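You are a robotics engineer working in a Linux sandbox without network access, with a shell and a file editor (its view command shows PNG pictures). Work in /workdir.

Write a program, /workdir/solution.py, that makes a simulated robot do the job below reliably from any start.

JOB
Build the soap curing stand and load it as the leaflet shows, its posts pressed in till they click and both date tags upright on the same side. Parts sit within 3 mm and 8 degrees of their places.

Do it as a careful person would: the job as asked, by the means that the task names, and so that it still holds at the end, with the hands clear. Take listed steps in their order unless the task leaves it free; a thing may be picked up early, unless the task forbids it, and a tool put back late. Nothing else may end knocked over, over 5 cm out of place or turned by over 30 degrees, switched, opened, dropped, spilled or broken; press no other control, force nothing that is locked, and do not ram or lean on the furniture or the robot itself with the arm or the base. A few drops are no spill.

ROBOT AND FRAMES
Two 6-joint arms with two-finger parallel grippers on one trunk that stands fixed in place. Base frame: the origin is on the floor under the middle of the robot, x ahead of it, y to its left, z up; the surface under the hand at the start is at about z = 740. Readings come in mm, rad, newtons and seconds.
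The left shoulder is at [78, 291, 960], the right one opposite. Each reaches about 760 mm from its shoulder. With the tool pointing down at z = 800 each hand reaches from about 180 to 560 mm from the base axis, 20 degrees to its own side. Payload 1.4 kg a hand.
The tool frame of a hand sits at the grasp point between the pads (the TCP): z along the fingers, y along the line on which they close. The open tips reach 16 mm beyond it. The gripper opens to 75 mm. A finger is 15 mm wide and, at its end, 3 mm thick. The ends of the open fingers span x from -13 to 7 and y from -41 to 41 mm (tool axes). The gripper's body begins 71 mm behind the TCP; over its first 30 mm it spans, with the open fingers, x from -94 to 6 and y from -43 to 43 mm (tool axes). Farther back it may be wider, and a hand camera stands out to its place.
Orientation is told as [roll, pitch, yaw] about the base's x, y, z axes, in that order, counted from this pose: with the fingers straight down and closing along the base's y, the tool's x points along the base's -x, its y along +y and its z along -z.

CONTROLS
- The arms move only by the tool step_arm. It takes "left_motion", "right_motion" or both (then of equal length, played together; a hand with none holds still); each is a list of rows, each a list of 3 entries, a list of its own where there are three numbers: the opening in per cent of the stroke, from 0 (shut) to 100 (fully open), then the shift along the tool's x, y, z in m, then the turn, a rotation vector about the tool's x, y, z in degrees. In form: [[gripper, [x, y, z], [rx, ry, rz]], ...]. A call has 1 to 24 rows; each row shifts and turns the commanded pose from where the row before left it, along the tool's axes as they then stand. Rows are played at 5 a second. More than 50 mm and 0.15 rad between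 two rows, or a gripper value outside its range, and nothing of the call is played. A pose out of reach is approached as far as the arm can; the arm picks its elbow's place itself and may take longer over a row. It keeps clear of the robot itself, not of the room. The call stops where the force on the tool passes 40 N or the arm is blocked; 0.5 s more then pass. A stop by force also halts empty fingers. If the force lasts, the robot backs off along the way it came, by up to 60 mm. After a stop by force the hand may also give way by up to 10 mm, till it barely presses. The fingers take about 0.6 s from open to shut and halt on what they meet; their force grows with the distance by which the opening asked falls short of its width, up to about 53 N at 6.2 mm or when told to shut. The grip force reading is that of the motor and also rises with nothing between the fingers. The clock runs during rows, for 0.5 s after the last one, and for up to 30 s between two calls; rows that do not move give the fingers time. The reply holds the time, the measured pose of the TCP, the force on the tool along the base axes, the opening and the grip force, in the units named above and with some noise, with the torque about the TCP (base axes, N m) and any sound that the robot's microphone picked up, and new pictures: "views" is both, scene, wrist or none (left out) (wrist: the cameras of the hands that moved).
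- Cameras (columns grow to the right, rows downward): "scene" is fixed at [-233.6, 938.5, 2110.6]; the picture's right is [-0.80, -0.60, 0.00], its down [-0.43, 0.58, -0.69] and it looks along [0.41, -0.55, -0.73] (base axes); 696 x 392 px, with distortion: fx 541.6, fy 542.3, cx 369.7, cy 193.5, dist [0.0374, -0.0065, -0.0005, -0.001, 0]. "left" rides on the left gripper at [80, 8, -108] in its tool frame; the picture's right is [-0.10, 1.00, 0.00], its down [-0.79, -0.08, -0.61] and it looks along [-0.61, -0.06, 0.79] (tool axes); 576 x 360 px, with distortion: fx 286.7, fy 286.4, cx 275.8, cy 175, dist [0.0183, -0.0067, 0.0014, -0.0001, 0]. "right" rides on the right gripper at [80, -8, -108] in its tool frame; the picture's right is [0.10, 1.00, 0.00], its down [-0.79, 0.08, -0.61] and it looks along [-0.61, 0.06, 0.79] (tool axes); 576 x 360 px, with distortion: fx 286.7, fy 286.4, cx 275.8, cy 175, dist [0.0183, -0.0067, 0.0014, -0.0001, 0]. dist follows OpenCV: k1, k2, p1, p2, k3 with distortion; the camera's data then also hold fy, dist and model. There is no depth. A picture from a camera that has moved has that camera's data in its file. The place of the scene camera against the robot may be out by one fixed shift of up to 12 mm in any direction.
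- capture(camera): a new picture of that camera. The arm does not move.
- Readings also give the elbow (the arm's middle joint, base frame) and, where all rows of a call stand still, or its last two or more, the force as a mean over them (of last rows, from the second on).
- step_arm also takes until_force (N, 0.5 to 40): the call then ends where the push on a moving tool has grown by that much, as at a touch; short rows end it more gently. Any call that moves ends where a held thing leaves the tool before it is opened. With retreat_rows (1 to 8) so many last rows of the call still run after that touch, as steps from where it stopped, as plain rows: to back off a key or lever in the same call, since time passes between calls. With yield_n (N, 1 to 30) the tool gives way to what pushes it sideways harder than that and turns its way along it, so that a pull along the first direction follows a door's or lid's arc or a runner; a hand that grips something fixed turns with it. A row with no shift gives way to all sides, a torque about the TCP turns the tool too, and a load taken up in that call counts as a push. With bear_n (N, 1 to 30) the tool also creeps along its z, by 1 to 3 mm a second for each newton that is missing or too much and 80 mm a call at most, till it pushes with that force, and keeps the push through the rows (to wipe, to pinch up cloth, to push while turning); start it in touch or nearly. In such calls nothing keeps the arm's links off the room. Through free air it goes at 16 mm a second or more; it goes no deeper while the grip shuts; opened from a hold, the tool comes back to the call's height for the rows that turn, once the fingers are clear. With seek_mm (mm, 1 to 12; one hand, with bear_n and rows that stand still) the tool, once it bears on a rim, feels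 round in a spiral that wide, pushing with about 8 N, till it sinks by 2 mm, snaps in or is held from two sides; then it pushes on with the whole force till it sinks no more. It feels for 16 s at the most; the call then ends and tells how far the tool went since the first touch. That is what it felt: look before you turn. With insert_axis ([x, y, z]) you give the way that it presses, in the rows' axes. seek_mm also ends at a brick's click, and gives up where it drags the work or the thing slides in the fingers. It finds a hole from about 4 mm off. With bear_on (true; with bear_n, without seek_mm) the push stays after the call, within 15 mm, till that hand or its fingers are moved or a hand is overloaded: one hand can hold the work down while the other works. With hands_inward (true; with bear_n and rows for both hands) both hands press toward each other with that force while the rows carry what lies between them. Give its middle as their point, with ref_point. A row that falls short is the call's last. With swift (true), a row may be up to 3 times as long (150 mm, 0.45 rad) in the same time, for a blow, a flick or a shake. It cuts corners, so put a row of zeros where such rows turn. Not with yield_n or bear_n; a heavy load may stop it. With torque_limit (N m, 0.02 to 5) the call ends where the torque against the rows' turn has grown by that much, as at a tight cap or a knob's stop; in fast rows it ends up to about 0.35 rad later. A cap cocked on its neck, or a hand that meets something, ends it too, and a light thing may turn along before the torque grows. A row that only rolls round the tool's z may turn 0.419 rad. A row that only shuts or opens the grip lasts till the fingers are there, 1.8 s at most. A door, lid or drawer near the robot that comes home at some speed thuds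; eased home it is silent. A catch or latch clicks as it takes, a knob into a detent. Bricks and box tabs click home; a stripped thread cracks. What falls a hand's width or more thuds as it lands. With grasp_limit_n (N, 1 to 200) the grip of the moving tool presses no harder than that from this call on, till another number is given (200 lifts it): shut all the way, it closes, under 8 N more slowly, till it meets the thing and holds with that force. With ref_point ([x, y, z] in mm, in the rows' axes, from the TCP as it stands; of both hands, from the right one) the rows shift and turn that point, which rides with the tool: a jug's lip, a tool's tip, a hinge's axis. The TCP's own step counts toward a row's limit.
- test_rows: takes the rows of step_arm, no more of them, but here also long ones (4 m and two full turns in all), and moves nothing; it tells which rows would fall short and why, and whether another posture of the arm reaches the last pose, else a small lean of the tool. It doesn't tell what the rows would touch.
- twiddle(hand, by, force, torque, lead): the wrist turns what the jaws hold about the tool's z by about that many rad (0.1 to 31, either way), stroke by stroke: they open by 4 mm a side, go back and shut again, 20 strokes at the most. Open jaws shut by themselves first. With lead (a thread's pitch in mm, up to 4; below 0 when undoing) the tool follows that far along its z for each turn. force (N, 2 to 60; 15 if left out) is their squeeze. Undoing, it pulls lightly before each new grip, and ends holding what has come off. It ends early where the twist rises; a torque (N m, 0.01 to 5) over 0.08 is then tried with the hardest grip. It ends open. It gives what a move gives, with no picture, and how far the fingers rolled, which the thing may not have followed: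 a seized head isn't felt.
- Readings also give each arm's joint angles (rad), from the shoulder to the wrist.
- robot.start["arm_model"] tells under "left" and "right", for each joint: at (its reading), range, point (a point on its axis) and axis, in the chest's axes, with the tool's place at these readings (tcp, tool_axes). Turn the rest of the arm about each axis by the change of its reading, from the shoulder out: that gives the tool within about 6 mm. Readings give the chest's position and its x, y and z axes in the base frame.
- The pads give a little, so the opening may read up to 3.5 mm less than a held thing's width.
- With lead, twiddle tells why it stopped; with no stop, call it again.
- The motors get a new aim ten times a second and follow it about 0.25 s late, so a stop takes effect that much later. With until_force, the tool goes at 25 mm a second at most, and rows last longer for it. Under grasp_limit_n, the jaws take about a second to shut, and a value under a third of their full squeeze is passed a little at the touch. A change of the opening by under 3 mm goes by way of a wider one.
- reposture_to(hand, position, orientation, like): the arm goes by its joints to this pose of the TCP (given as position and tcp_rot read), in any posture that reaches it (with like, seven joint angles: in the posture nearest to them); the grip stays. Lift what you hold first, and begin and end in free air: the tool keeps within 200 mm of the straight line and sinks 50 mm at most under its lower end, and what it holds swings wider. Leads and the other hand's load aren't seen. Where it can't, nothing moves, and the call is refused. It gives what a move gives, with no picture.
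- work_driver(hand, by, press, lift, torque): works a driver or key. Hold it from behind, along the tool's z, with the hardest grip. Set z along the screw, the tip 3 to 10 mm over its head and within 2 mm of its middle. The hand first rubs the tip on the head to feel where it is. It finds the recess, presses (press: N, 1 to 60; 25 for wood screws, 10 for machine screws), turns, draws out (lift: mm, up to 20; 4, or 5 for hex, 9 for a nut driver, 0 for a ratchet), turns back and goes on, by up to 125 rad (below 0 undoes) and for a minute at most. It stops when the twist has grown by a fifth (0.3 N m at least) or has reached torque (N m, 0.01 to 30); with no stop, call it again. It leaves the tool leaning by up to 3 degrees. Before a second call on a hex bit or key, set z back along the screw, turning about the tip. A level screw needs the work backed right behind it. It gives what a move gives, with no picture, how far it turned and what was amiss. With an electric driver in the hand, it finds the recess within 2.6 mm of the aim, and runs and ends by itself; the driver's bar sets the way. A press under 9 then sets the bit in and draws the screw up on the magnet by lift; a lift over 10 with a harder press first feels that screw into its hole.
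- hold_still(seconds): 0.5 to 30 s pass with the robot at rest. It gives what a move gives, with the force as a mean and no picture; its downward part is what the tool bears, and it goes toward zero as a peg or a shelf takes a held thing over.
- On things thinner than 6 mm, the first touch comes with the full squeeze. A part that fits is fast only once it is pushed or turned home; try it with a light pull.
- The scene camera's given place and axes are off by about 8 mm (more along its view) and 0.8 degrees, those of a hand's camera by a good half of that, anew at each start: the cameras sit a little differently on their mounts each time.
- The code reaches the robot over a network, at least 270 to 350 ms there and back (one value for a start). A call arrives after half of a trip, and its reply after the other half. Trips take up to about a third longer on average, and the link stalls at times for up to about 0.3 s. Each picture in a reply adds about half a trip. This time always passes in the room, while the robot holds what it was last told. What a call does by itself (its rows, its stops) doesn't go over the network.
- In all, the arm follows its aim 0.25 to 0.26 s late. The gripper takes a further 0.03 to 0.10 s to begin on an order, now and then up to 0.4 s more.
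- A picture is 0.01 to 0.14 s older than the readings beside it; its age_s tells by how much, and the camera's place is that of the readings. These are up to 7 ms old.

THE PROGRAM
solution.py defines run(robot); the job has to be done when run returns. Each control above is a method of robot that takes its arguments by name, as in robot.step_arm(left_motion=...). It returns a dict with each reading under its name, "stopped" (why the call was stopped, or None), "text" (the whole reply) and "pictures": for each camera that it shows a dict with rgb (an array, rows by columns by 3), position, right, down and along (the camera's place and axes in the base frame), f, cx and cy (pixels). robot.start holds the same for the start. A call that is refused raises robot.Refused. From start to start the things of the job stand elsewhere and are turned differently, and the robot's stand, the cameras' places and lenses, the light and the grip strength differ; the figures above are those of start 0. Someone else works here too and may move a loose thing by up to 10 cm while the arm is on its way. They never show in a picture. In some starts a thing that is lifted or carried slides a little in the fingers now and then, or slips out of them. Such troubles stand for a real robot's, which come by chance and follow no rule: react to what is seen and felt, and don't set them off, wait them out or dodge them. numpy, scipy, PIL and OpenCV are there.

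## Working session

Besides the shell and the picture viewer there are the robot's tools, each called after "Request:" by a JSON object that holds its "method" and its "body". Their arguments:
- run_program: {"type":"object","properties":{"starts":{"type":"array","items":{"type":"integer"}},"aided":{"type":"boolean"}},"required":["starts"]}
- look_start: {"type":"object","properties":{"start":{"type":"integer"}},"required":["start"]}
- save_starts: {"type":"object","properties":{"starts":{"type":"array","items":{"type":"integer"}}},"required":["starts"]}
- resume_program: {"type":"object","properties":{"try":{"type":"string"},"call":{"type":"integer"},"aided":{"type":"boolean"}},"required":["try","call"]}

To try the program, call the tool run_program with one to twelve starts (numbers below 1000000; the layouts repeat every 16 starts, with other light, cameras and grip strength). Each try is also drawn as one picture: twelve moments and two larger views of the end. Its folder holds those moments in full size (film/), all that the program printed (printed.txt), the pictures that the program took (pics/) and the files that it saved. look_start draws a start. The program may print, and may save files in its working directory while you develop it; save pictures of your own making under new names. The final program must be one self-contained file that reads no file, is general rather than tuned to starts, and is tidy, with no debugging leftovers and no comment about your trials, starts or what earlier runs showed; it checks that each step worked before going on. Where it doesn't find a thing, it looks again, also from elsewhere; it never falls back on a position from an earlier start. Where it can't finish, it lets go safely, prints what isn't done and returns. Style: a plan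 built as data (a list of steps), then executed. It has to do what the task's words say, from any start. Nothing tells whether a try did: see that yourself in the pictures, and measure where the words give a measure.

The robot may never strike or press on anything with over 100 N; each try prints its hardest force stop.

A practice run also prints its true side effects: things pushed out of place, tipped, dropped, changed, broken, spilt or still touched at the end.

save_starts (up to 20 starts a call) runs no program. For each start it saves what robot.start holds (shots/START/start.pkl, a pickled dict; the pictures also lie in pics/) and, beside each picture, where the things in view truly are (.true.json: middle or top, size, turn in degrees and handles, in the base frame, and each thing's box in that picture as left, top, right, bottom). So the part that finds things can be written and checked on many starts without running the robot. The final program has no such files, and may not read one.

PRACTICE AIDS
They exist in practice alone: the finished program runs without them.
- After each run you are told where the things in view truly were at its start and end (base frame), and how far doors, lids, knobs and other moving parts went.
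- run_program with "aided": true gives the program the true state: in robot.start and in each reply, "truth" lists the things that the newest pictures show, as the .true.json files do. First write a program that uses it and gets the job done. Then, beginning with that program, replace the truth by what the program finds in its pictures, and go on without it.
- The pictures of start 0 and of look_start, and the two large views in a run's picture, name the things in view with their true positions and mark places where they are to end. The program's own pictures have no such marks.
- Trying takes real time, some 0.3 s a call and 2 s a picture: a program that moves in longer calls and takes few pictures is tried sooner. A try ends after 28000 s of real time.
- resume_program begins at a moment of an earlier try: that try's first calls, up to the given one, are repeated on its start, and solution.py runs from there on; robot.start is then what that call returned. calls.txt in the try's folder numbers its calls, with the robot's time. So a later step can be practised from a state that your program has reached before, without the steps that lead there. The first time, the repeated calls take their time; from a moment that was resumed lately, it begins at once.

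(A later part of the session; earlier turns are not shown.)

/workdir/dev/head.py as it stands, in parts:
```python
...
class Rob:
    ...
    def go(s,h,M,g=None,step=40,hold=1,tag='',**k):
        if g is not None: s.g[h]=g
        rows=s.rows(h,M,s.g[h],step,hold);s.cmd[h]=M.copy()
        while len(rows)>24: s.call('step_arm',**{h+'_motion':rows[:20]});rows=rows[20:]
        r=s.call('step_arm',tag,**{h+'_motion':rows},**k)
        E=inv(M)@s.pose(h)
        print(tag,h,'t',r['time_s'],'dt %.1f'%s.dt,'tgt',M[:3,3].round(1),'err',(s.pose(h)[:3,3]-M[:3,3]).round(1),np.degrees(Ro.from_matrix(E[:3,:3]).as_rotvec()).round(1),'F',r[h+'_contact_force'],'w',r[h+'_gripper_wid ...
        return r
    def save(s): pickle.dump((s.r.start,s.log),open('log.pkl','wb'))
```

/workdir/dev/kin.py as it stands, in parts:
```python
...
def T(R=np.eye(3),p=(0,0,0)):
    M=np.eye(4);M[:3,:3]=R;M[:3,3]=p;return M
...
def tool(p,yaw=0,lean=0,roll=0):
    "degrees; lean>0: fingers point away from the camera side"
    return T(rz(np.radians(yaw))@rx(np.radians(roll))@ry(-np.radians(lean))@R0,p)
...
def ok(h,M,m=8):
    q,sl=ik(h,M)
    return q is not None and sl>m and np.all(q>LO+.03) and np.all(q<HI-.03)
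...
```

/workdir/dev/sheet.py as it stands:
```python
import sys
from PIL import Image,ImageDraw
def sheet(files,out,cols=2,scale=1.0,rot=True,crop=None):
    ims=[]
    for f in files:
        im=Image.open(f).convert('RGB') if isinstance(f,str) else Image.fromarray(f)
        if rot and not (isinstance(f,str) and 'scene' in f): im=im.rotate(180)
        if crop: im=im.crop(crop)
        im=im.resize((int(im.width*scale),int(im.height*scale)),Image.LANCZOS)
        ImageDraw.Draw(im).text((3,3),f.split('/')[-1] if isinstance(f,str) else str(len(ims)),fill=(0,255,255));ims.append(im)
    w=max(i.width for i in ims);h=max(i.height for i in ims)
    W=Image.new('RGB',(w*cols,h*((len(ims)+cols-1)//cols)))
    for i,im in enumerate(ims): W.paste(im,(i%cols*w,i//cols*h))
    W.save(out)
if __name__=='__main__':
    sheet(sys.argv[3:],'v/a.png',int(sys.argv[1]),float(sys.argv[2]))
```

View /workdir/v/a.png

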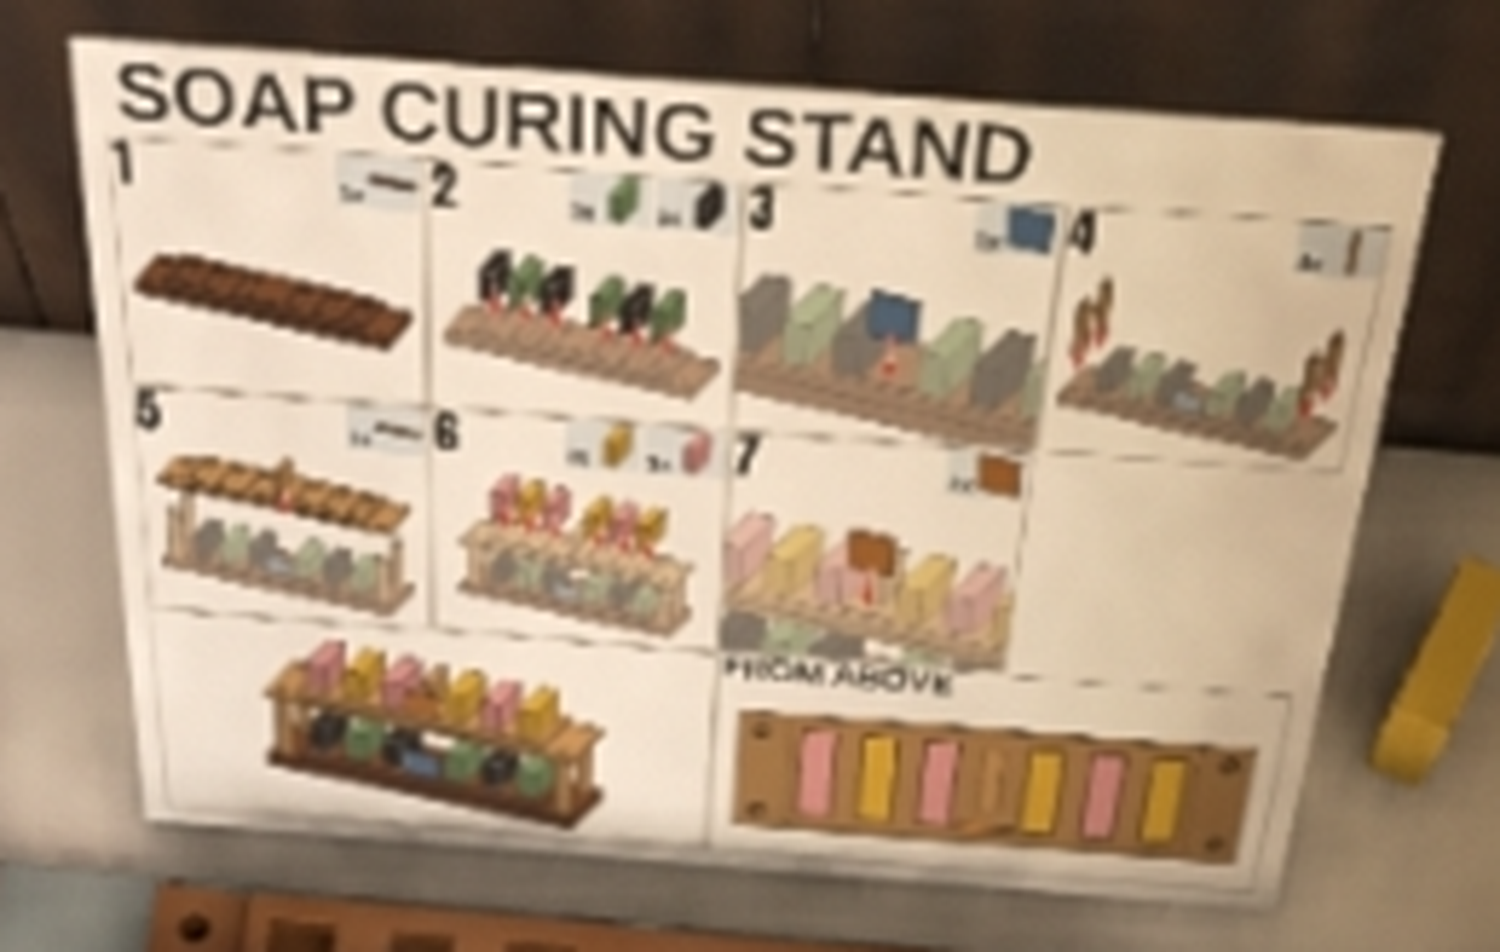

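```bash
cd /workdir; python3 dev/sheet.py 3 0.9 runs/003_start0/pics/0{02,04,06,08,10,11,14,15,16,19,21,24}_right.png
```

```text
(no output)
```

View /workdir/v/a.png

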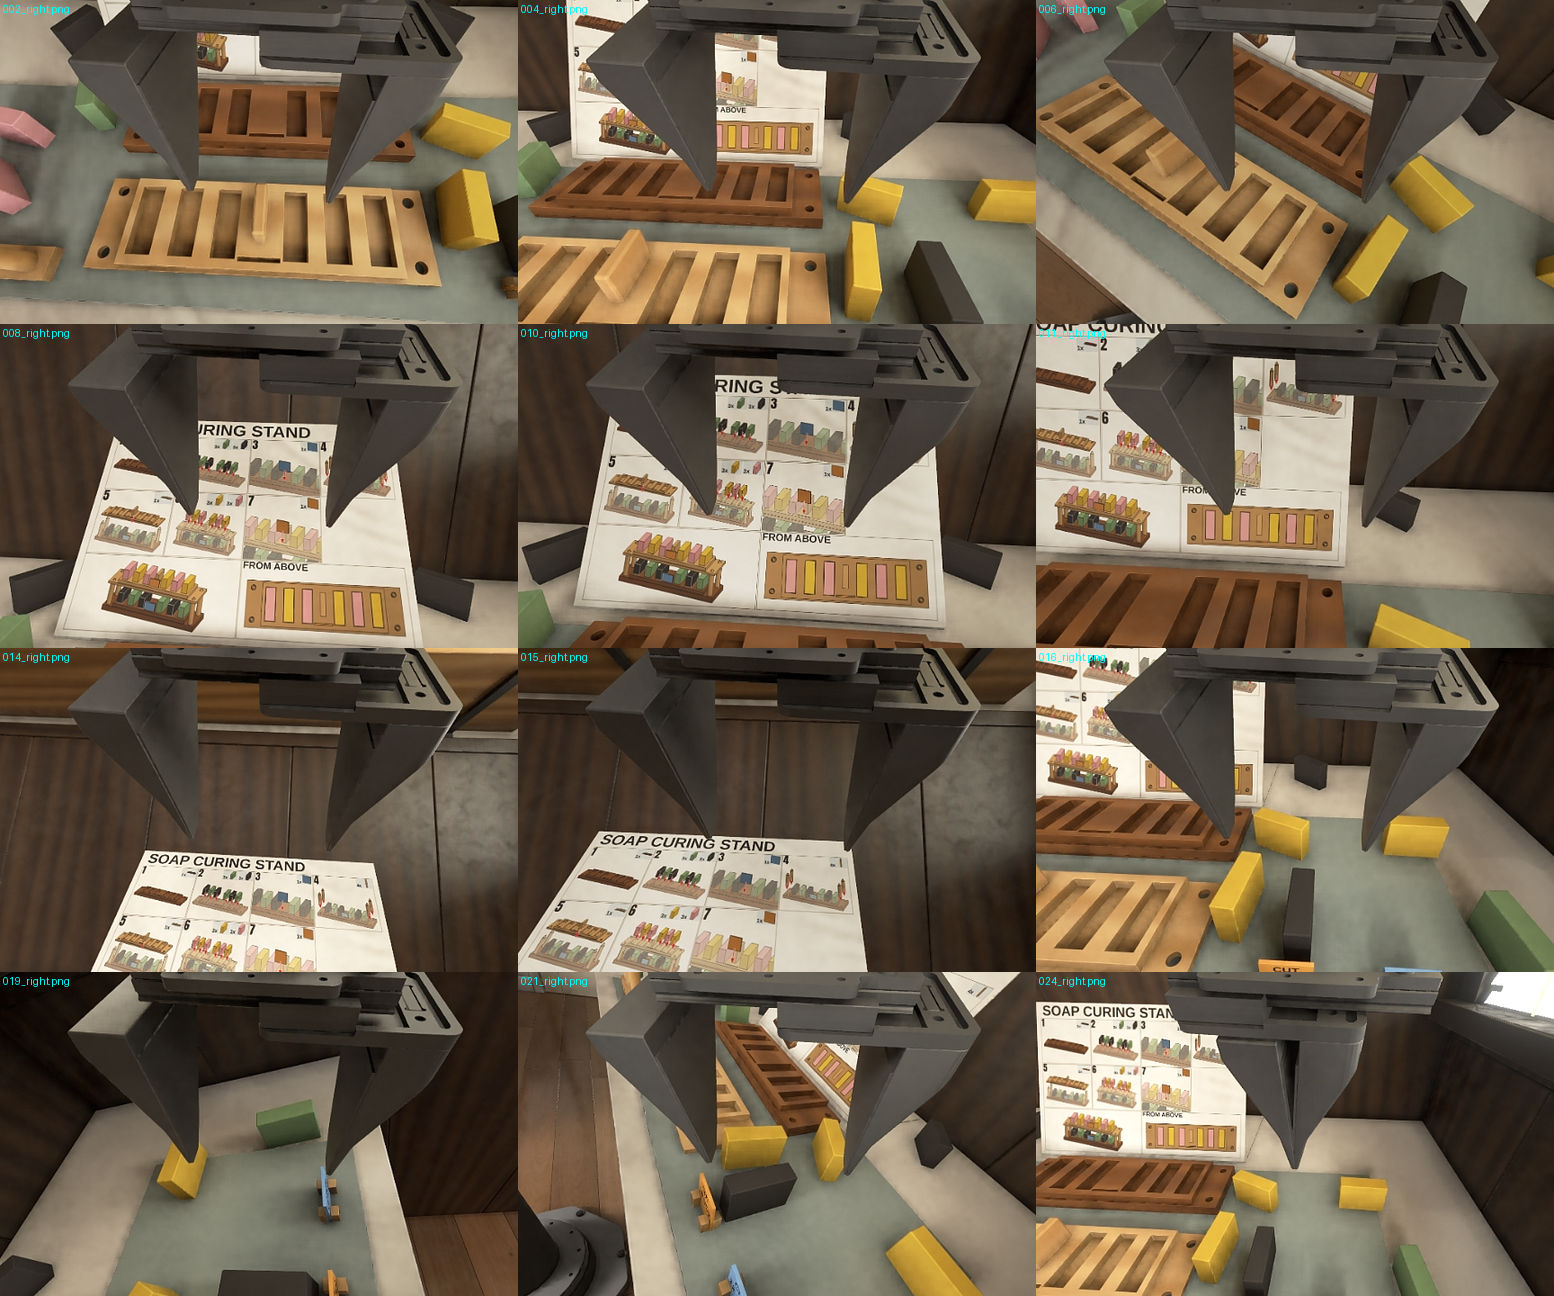

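```bash
cd /workdir; cat > dev/e2.py <<'E'
def run(robot):
    R=Rob(robot)
    try:
        h='right'
        R.go('left',tool([300,400,1000]),g=0)
        R.go(h,tool([350,-200,950]),g=0)
        for p,y,l in [([400,-122,900],0,0),([400,-122,840],0,0),([390,-122,830],0,-10),([380,-260,800],0,0),([380,-260,800],45,0),([380,-260,800],90,0),([350,-200,830],80,0),([480,-250,810],0,0),([510,-250,810],0,0),([500,-250,810],45,0),([500,-180,810],90,10),([470,-122,830],0,5),([500,-122,810],0,10),([480,-122,850],0,25),([540,-122,850],0,25),([480,-122,850],0,25),([330,-382,830],0,0),([330,-430,830],0,10),([310,-430,830],-80,0),([310,-430,830],0,0),([310,-420,830],80,0)]:
            M=tool(p,y,l)
            if not ok(h,M): print('skip',p,y,l);continue
            r=R.go(h,M,views='wrist')
        M=tool([450,-300,870],0,20);R.go(h,M)
        for d in [(1,0,0),(1,0,0),(1,0,0),(1,0,0),(-1,0,0),(-1,0,0),(-1,0,0),(-1,0,0),(0,1,0),(0,1,0),(0,1,0),(0,1,0),(0,-1,0),(0,-1,0),(0,-1,0),(0,-1,0),(0,0,1),(0,0,1),(0,0,1),(0,0,-1),(0,0,-1),(0,0,-1)]:
            M=T(p=d)@M;R.go(h,M,hold=0,tag='small')
        R.go(h,tool([300,-400,1000],0,0))
        h='left'
        for p,y,l in [([330,180,950],0,0),([350,150,900],0,0),([300,120,890],0,10),([330,150,890],-60,0),([330,100,890],-90,0),([300,150,890],60,0),([350,0,900],0,0),([450,0,880],0,10),([450,0,820],0,10)]:
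            M=tool(p,y,l)
            if not ok(h,M): print('skip',p,y,l);continue
            r=R.go(h,M,views='wrist')
        R.go(h,tool([400,0,950],0,10))
    finally: R.save()
E
cat > mk.sh <<'E'
(sed '/^if __name__/,$d' dev/kin.py; cat dev/head.py $@) > solution.py
E
sh mk.sh dev/e2.py
```

```text
(no output)
```

Request:
{"method": "run_program", "body": {"starts": [7], "aided": true}}

```text
start 7: the program ran to its end; ended at 105 s after 57 calls; force stops 0; side effects: none; picture: runs/004_start7/film.png
truly, at the start (base frame, mm): curing stand base middle [486.0, -122.0, 761.0], turned -90.0 degrees; upper deck middle [346.0, -122.0, 775.0], turned -90.0 degrees; fresh charcoal soap middle [519.0, -590.0, 765.0], turned 53.0 degrees; fresh clay soap middle [419.0, 292.0, 771.0], turned 170.0 degrees; fresh charcoal soap middle [386.0, -357.0, 771.0], turned -90.0 degrees; fresh clay soap middle [345.0, 399.0, 765.0], turned -153.0 degrees; fresh charcoal soap middle [500.0, 220.0, 771.0], turned -72.0 degrees; fresh clay soap middle [488.0, -340.0, 771.0], turned -67.0 degrees; fresh rose soap middle [497.0, 289.0, 771.0], turned 70.0 degrees; fresh honey soap middle [564.0, -410.0, 769.0], turned 67.0 degrees; fresh rose soap middle [624.0, 253.0, 765.0], turned -62.0 degrees; fresh honey soap middle [473.0, -469.0, 771.0], turned -59.0 degrees; fresh rose soap middle [565.0, 146.0, 765.0], turned 3.0 degrees; fresh honey soap middle [318.0, -544.0, 771.0], turned 94.0 degrees; blue date tag middle [298.0, -472.0, 766.0], turned -90.0 degrees; orange date tag middle [298.0, -382.0, 766.0], turned -90.0 degrees
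truly, at the end (base frame, mm): curing stand base middle [486.0, -122.0, 761.0], turned -90.0 degrees; upper deck middle [346.0, -122.0, 775.0], turned -90.0 degrees; fresh charcoal soap middle [519.0, -590.0, 765.0], turned 53.0 degrees; fresh clay soap middle [419.0, 292.0, 771.0], turned 170.0 degrees; fresh charcoal soap middle [386.0, -357.0, 771.0], turned -90.0 degrees; fresh clay soap middle [345.0, 399.0, 765.0], turned -153.0 degrees; fresh charcoal soap middle [500.0, 220.0, 771.0], turned -72.0 degrees; fresh clay soap middle [488.0, -340.0, 771.0], turned -67.0 degrees; fresh rose soap middle [497.0, 289.0, 771.0], turned 70.0 degrees; fresh honey soap middle [564.0, -410.0, 769.0], turned 67.0 degrees; fresh rose soap middle [624.0, 253.0, 765.0], turned -62.0 degrees; fresh honey soap middle [473.0, -469.0, 771.0], turned -59.0 degrees; fresh rose soap middle [565.0, 146.0, 765.0], turned 3.0 degrees; fresh honey soap middle [318.0, -544.0, 771.0], turned 94.0 degrees; blue date tag middle [298.0, -472.0, 766.0], turned -90.0 degrees; orange date tag middle [298.0, -382.0, 766.0], turned -90.0 degrees
] w 0.0 36.4 None
small right t 69.2 dt 1.8 tgt [ 450. -297.  870.] err [-0.4  0.1  0.2] [-0.7  0.1 -0.2] F [2.9, -0.4, 0.2] w 0.0 36.5 None
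small right t 70.2 dt 1.2 tgt [ 450. -298.  870.] err [-0.4  0.9 -0.1] [-0.7  0.2 -0.2] F [-0.1, -0.2, 0.0] w 0.0 36.2 None
small right t 71.2 dt 1.1 tgt [ 450. -299.  870.] err [-0.7  1.3  0.3] [-0.6  0.2 -0.1] F [2.4, 0.0, -0.3] w 0.0 37.0 None
small right t 72.2 dt 1.0 tgt [ 450. -300.  870.] err [-0.6  0.7  0.1] [-0.5  0.2  0.1] F [-0.5, 0.5, -0.6] w 0.0 36.5 None
small right t 73.3 dt 1.1 tgt [ 450. -300.  871.] err [-0.6  0.7 -0.8] [-0.5  0.1  0.1] F [0.5, 0.0, -1.4] w 0.0 37.0 None
small right t 74.3 dt 1.1 tgt [ 450. -300.  872.] err [-0.1  0.8 -1.1] [-0.5  0.1  0.1] F [0.0, 0.2, -1.7] w 0.0 36.7 None
small right t 75.3 dt 1.8 tgt [ 450. -300.  873.] err [ 0.3  0.  -1.4] [-0.5  0.1  0.2] F [-1.5, 0.3, -1.7] w 0.0 36.9 None
small right t 76.3 dt 1.2 tgt [ 450. -300.  872.] err [ 0.1  0.  -0.5] [-0.5  0.1  0.2] F [3.9, 0.7, -0.3] w 0.0 36.4 None
small right t 77.3 dt 1.0 tgt [ 450. -300.  871.] err [0.  0.  0.3] [-0.5  0.1  0.2] F [0.2, 0.5, 0.0] w 0.0 37.0 None
small right t 78.3 dt 1.2 tgt [ 450. -300.  870.] err [-0.1 -0.3  0.9] [-0.5  0.1  0.2] F [1.2, -0.1, 1.3] w 0.0 36.9 None
 right t 80.7 dt 2.6 tgt [ 300. -400. 1000.] err [ 0.3 -1.1 -1.3] [-0.5 -0.1 -0. ] F [1.8, 0.3, -0.4] w 0.0 36.8 None
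 left t 83.0 dt 4.1 tgt [330. 180. 950.] err [-2.  -0.1  1.6] [0.1 0.5 0.6] F [-2.6, 0.7, -1.0] w 0.4 41.0 None
 left t 84.5 dt 2.4 tgt [350. 150. 900.] err [-1.2 -0.9  2. ] [0.1 0.3 0.5] F [-0.5, 0.4, 1.3] w 0.4 41.0 None
 left t 86.0 dt 2.4 tgt [300. 120. 890.] err [-0.1 -1.3 -0.2] [0.3 0.3 0.2] F [2.6, -0.5, -0.3] w 0.4 41.3 None
 left t 89.0 dt 4.7 tgt [330. 150. 890.] err [-0.1  0.4  0.6] [-0.1  0.  -0.2] F [0.9, -0.9, 0.7] w 0.4 41.1 None
 left t 91.1 dt 3.2 tgt [330. 100. 890.] err [ 1.  -0.2  1.7] [-0.1 -0.1 -0.3] F [1.6, -0.9, 0.7] w 0.4 40.9 None
 left t 96.5 dt 6.8 tgt [300. 150. 890.] err [-0.3  0.   0.1] [-0.2 -0.2  0.5] F [1.8, -0.7, 0.9] w 0.4 41.5 None
 left t 99.5 dt 4.9 tgt [350.   0. 900.] err [-0.9 -0.5  0.7] [ 0.2 -0.1 -0.5] F [-2.4, 1.9, -0.5] w 0.4 41.3 None
 left t 101.3 dt 2.5 tgt [450.   0. 880.] err [-2.1 -0.5  2.9] [ 0.   0.6 -0.4] F [0.8, -0.2, 2.8] w 0.4 41.3 None
 left t 102.8 dt 2.4 tgt [450.   0. 820.] err [-1.6 -1.   1.4] [ 0.   0.3 -0.3] F [-3.4, 3.5, -0.7] w 0.4 41.0 None
 left t 104.8 dt 1.8 tgt [400.   0. 950.] err [-0.2 -0.5 -1.7] [0.1 0.3 0.4] F [0.6, 0.0, -1.2] w 0.4 41.2 None
```

```bash
cd /workdir; head -40 runs/004_start7/printed.txt | cut -c1-140; python3 dev/sheet.py 3 0.9 $(ls runs/004_start7/pics/*_right.png | sed -n 2,13p); cp v/a.png v/b.png;  python3 dev/sheet.py 3 0.9 $(ls runs/004_start7/pics/*_right.png | sed -n 14,19p) $(ls runs/004_start7/pics/*_left.png | sed -n 2,7p)
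```

```text
 left t 2.3 dt 1.8 tgt [ 300.  400. 1000.] err [0.4 1.6 0.2] [-0.6  0.  -0.1] F [-0.7, -0.7, -0.1] w 0.4 41.3 None
 right t 4.8 dt 2.5 tgt [ 350. -200.  950.] err [-1.1  1.2 -0.4] [-0.3  0.  -0.5] F [-4.3, -1.0, -0.9] w 0.0 36.8 None
 right t 6.4 dt 2.0 tgt [ 400. -122.  900.] err [-1.6  0.   0. ] [-0.2  0.1 -0.5] F [-3.5, -1.6, -0.3] w 0.0 36.4 None
 right t 8.0 dt 3.0 tgt [ 400. -122.  840.] err [-1.   0.2  1.1] [-0.3 -0.1 -0.4] F [-0.3, 0.3, 0.9] w 0.0 36.6 None
 right t 9.6 dt 2.6 tgt [ 390. -122.  830.] err [ 0.9 -0.6  0. ] [ 0.2 -0.4  0.2] F [-3.7, -1.3, -0.2] w 0.0 37.0 None
 right t 11.5 dt 3.0 tgt [ 380. -260.  800.] err [-0.5  0.7 -0.8] [-0.   0.2  0.1] F [3.4, 0.1, -1.6] w 0.0 36.8 None
 right t 14.1 dt 3.7 tgt [ 380. -260.  800.] err [ 0.3 -0.5 -0.6] [0.1 0.  0.2] F [1.9, 0.5, -0.6] w 0.0 36.5 None
 right t 16.7 dt 3.8 tgt [ 380. -260.  800.] err [-0.1 -0.7 -0.8] [-0.1 -0.1  0.2] F [1.6, 0.7, -0.7] w 0.0 36.9 None
 right t 18.2 dt 2.4 tgt [ 350. -200.  830.] err [ 0.3 -0.7 -1.8] [-0.1  0.  -0.3] F [0.1, 0.4, -1.5] w 0.0 36.7 None
 right t 21.6 dt 4.3 tgt [ 480. -250.  810.] err [0.9 0.7 0.5] [ 0.1 -0.5 -0.6] F [-4.5, 1.3, 1.0] w 0.0 37.2 None
 right t 22.9 dt 3.0 tgt [ 510. -250.  810.] err [0.9 1.  1.4] [ 0.1 -0.5 -0.3] F [-4.8, -0.1, 0.2] w 0.0 36.2 None
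 right t 25.5 dt 3.5 tgt [ 500. -250.  810.] err [-0.4  0.4 -1.1] [-0.2  0.1  0.4] F [1.6, -0.1, -0.6] w 0.0 36.5 None
 right t 28.0 dt 3.5 tgt [ 500. -180.  810.] err [-0.2 -0.7 -0.7] [-0.   0.3  0.4] F [4.6, 0.4, -0.2] w 0.0 36.9 None
 right t 31.8 dt 4.1 tgt [ 470. -122.  830.] err [0.4 0.6 0.3] [-0.2  0.  -0.4] F [-1.7, -0.5, -0.5] w 0.0 37.2 None
 right t 33.2 dt 2.2 tgt [ 500. -122.  810.] err [0.2 1.7 1.4] [0.  0.1 0.1] F [-4.9, -1.7, 0.4] w 0.0 35.9 None
 right t 34.9 dt 2.5 tgt [ 480. -122.  850.] err [-0.6  0.2 -0.6] [-0.4  0.4 -0.2] F [2.8, 1.5, 0.2] w 0.0 37.6 None
 right t 36.5 dt 2.6 tgt [ 540. -122.  850.] err [ 0.9 -0.6  0.4] [-0.  -0.3  0.6] F [-5.3, -2.3, -0.4] w 0.0 36.5 None
 right t 38.0 dt 2.7 tgt [ 480. -122.  850.] err [-1.4  0.  -1.5] [-0.3  0.4 -0.2] F [2.4, 0.5, -0.1] w 0.0 36.9 None
 right t 40.8 dt 4.2 tgt [ 330. -382.  830.] err [ 0.8 -1.   0. ] [ 0.2 -0.3  0.1] F [1.9, -0.2, 0.3] w 0.0 36.6 None
 right t 42.4 dt 2.7 tgt [ 330. -430.  830.] err [-0.2  0.5  0.4] [0.2 0.2 0.2] F [1.8, -0.9, -0.4] w 0.0 36.6 None
 right t 45.7 dt 4.5 tgt [ 310. -430.  830.] err [ 0.8 -0.6  0.4] [-0.2 -0.1 -0.4] F [1.4, 0.0, 0.2] w 0.0 36.6 None
 right t 49.1 dt 3.7 tgt [ 310. -430.  830.] err [-0.4  0.4 -1. ] [-0.2 -0.   0.4] F [2.5, -0.7, -0.5] w 0.0 36.3 None
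 right t 52.5 dt 4.8 tgt [ 310. -420.  830.] err [-0.7  0.5  0.4] [ 0.1 -0.2  0.2] F [1.3, -0.6, -0.1] w 0.0 36.6 None
 right t 56.0 dt 3.5 tgt [ 450. -300.  870.] err [-0.8  0.4  0.7] [-0.7  0.  -0.3] F [-3.9, -0.4, -0.3] w 0.0 36.1 None
small right t 57.0 dt 1.9 tgt [ 451. -300.  870.] err [-0.4  0.3  1. ] [-0.7 -0.1 -0.3] F [-2.7, -0.2, 0.0] w 0.0 36.6 None
small right t 58.1 dt 1.0 tgt [ 452. -300.  870.] err [-0.6  0.7  0.8] [-0.7 -0.1 -0.3] F [-2.8, 0.1, 0.0] w 0.0 36.4 None
small right t 59.0 dt 1.1 tgt [ 453. -300.  870.] err [-0.5  0.3  1.5] [-0.7 -0.2 -0.3] F [-2.5, 0.7, 0.0] w 0.0 36.3 None
small right t 60.0 dt 1.0 tgt [ 454. -300.  870.] err [0.3 0.1 0.9] [-0.7 -0.3 -0.3] F [-3.4, -0.5, -0.9] w 0.0 36.5 None
small right t 61.1 dt 1.0 tgt [ 453. -300.  870.] err [0.8 0.5 0.7] [-0.7 -0.2 -0.3] F [-0.8, -0.5, -0.1] w 0.0 36.5 None
small right t 62.1 dt 1.2 tgt [ 452. -300.  870.] err [1.3 0.7 0.5] [-0.7 -0.1 -0.3] F [1.6, -0.1, 0.1] w 0.0 36.8 None
small right t 63.1 dt 1.7 tgt [ 451. -300.  870.] err [-0.2  0.3 -0.6] [-0.7  0.1 -0.3] F [1.9, -1.1, -0.7] w 0.0 36.5 None
small right t 64.1 dt 1.3 tgt [ 450. -300.  870.] err [0.1 0.  0. ] [-0.7  0.1 -0.2] F [2.4, -0.3, 0.0] w 0.0 36.6 None
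small right t 65.1 dt 1.2 tgt [ 450. -299.  870.] err [ 0.  -0.6  0.2] [-0.7  0.1 -0.3] F [2.3, -0.2, 0.7] w 0.0 36.8 None
small right t 66.2 dt 1.4 tgt [ 450. -298.  870.] err [0.  0.  0.3] [-0.7  0.1 -0.3] F [2.5, -0.9, -0.8] w 0.0 36.6 None
small right t 67.2 dt 1.2 tgt [ 450. -297.  870.] err [-0.2  0.   0.1] [-0.7  0.1 -0.3] F [0.0, 0.4, -0.5] w 0.0 36.6 None
small right t 68.2 dt 1.2 tgt [ 450. -296.  870.] err [-0.1 -0.3  0.1] [-0.7  0.1 -0.3] F [0.6, -0.4, 0.2] w 0.0 36.4 None
small right t 69.2 dt 1.8 tgt [ 450. -297.  870.] err [-0.4  0.1  0.2] [-0.7  0.1 -0.2] F [2.9, -0.4, 0.2] w 0.0 36.5 None
small right t 70.2 dt 1.2 tgt [ 450. -298.  870.] err [-0.4  0.9 -0.1] [-0.7  0.2 -0.2] F [-0.1, -0.2, 0.0] w 0.0 36.2 None
small right t 71.2 dt 1.1 tgt [ 450. -299.  870.] err [-0.7  1.3  0.3] [-0.6  0.2 -0.1] F [2.4, 0.0, -0.3] w 0.0 37.0 None
small right t 72.2 dt 1.0 tgt [ 450. -300.  870.] err [-0.6  0.7  0.1] [-0.5  0.2  0.1] F [-0.5, 0.5, -0.6] w 0.0 36.5 None
```

View /workdir/v/b.png

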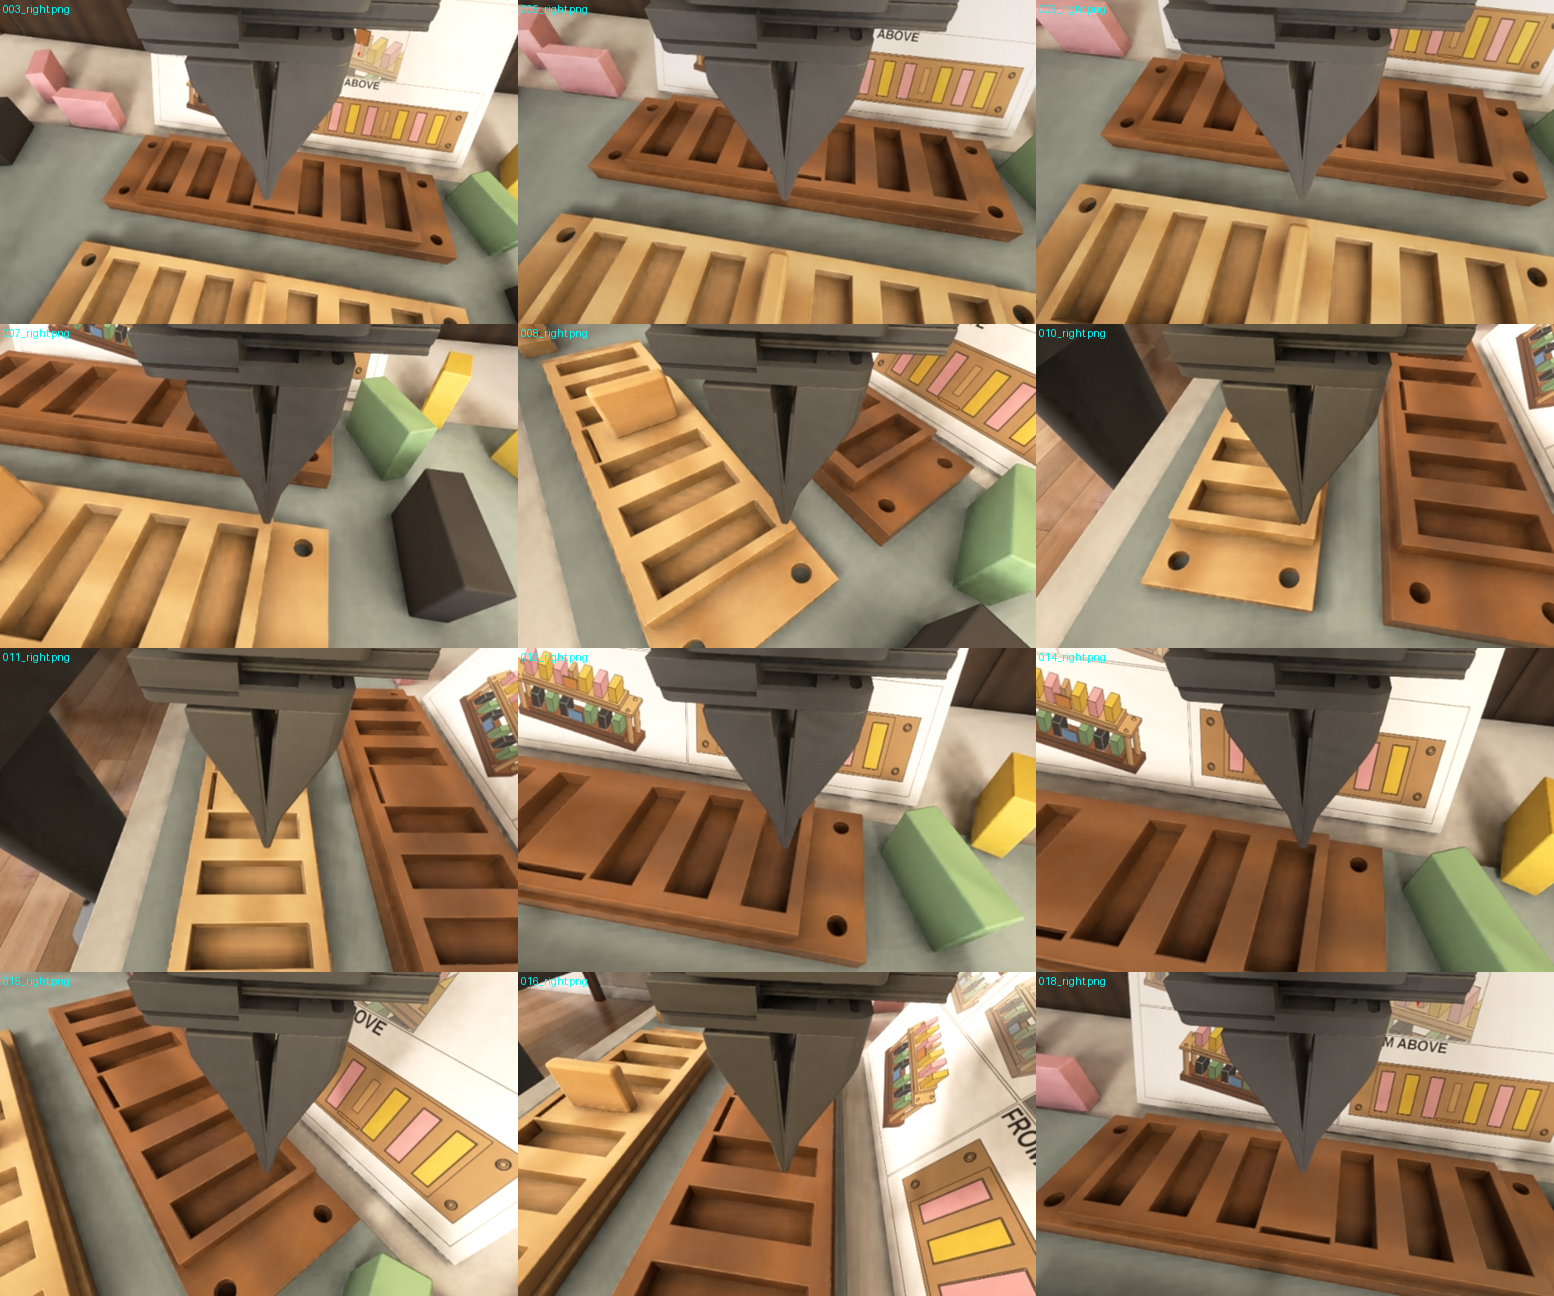

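View /workdir/v/a.png

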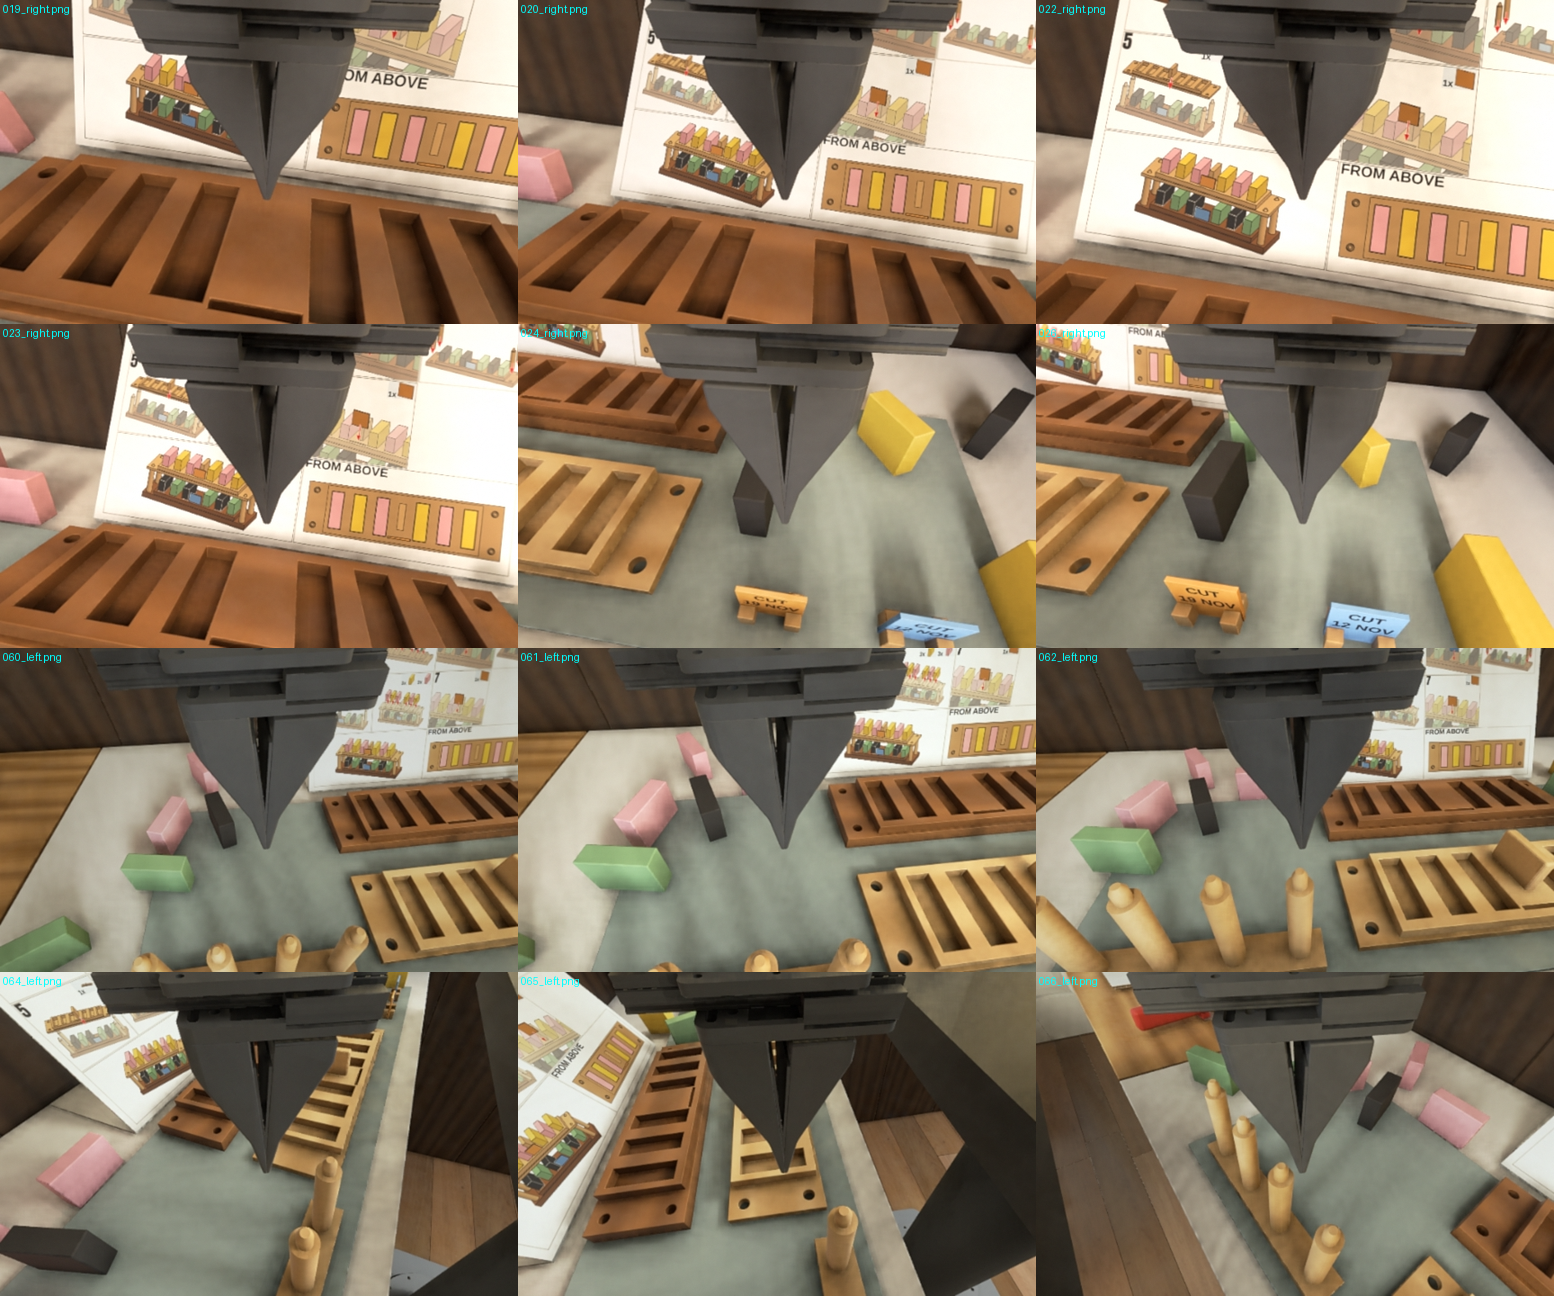

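```bash
cd /workdir; cat > dev/zoom.py <<'E'
import sys,cv2,numpy as np
def zoom(im,x0,y0,x1,y1,k,gamma=1.0,grid=20):
    c=im[y0:y1,x0:x1];c=(255*(c/255.)**gamma).astype(np.uint8)
    c=cv2.resize(c,None,fx=k,fy=k,interpolation=cv2.INTER_CUBIC)
    if grid:
      for x in range((x0+grid-1)//grid*grid,x1,grid):
        X=int((x-x0+.5)*k);cv2.line(c,(X,0),(X,8),(0,255,255));cv2.putText(c,str(x),(X-10,20),0,.35,(0,255,255))
        for y in range((y0+grid-1)//grid*grid,y1,grid): cv2.circle(c,(X,int((y-y0+.5)*k)),1,(255,255,0),-1)
      for y in range((y0+grid-1)//grid*grid,y1,grid):
        Y=int((y-y0+.5)*k);cv2.putText(c,str(y),(0,Y+4),0,.35,(0,255,255))
    return c
if __name__=='__main__':
    a=sys.argv
    cv2.imwrite(a[8] if len(a)>8 else 'v/a.png',zoom(cv2.imread(a[1]),*map(int,a[2:7]),float(a[7])))
E
python3 dev/zoom.py runs/004_start7/pics/013_right.png 176 0 576 250 4 0.7 v/a.png;python3 dev/zoom.py runs/004_start7/pics/010_right.png 0 10 480 260 3 0.8 v/b.png
```

```text
[ WARN:0@0.013] global loadsave.cpp:275 findDecoder imread_('runs/004_start7/pics/013_right.png'): can't open/read file: check file path/integrity
Traceback (most recent call last):
  File "/workdir/dev/zoom.py", line 14, in <module>
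    cv2.imwrite(a[8] if len(a)>8 else 'v/a.png',zoom(cv2.imread(a[1]),*map(int,a[2:7]),float(a[7])))
                                                ~~~~^^^^^^^^^^^^^^^^^^^^^^^^^^^^^^^^^^^^^^^^^^^^^^^
  File "/workdir/dev/zoom.py", line 3, in zoom
    c=im[y0:y1,x0:x1];c=(255*(c/255.)**gamma).astype(np.uint8)
      ~~^^^^^^^^^^^^^
TypeError: 'NoneType' object is not subscriptable
```

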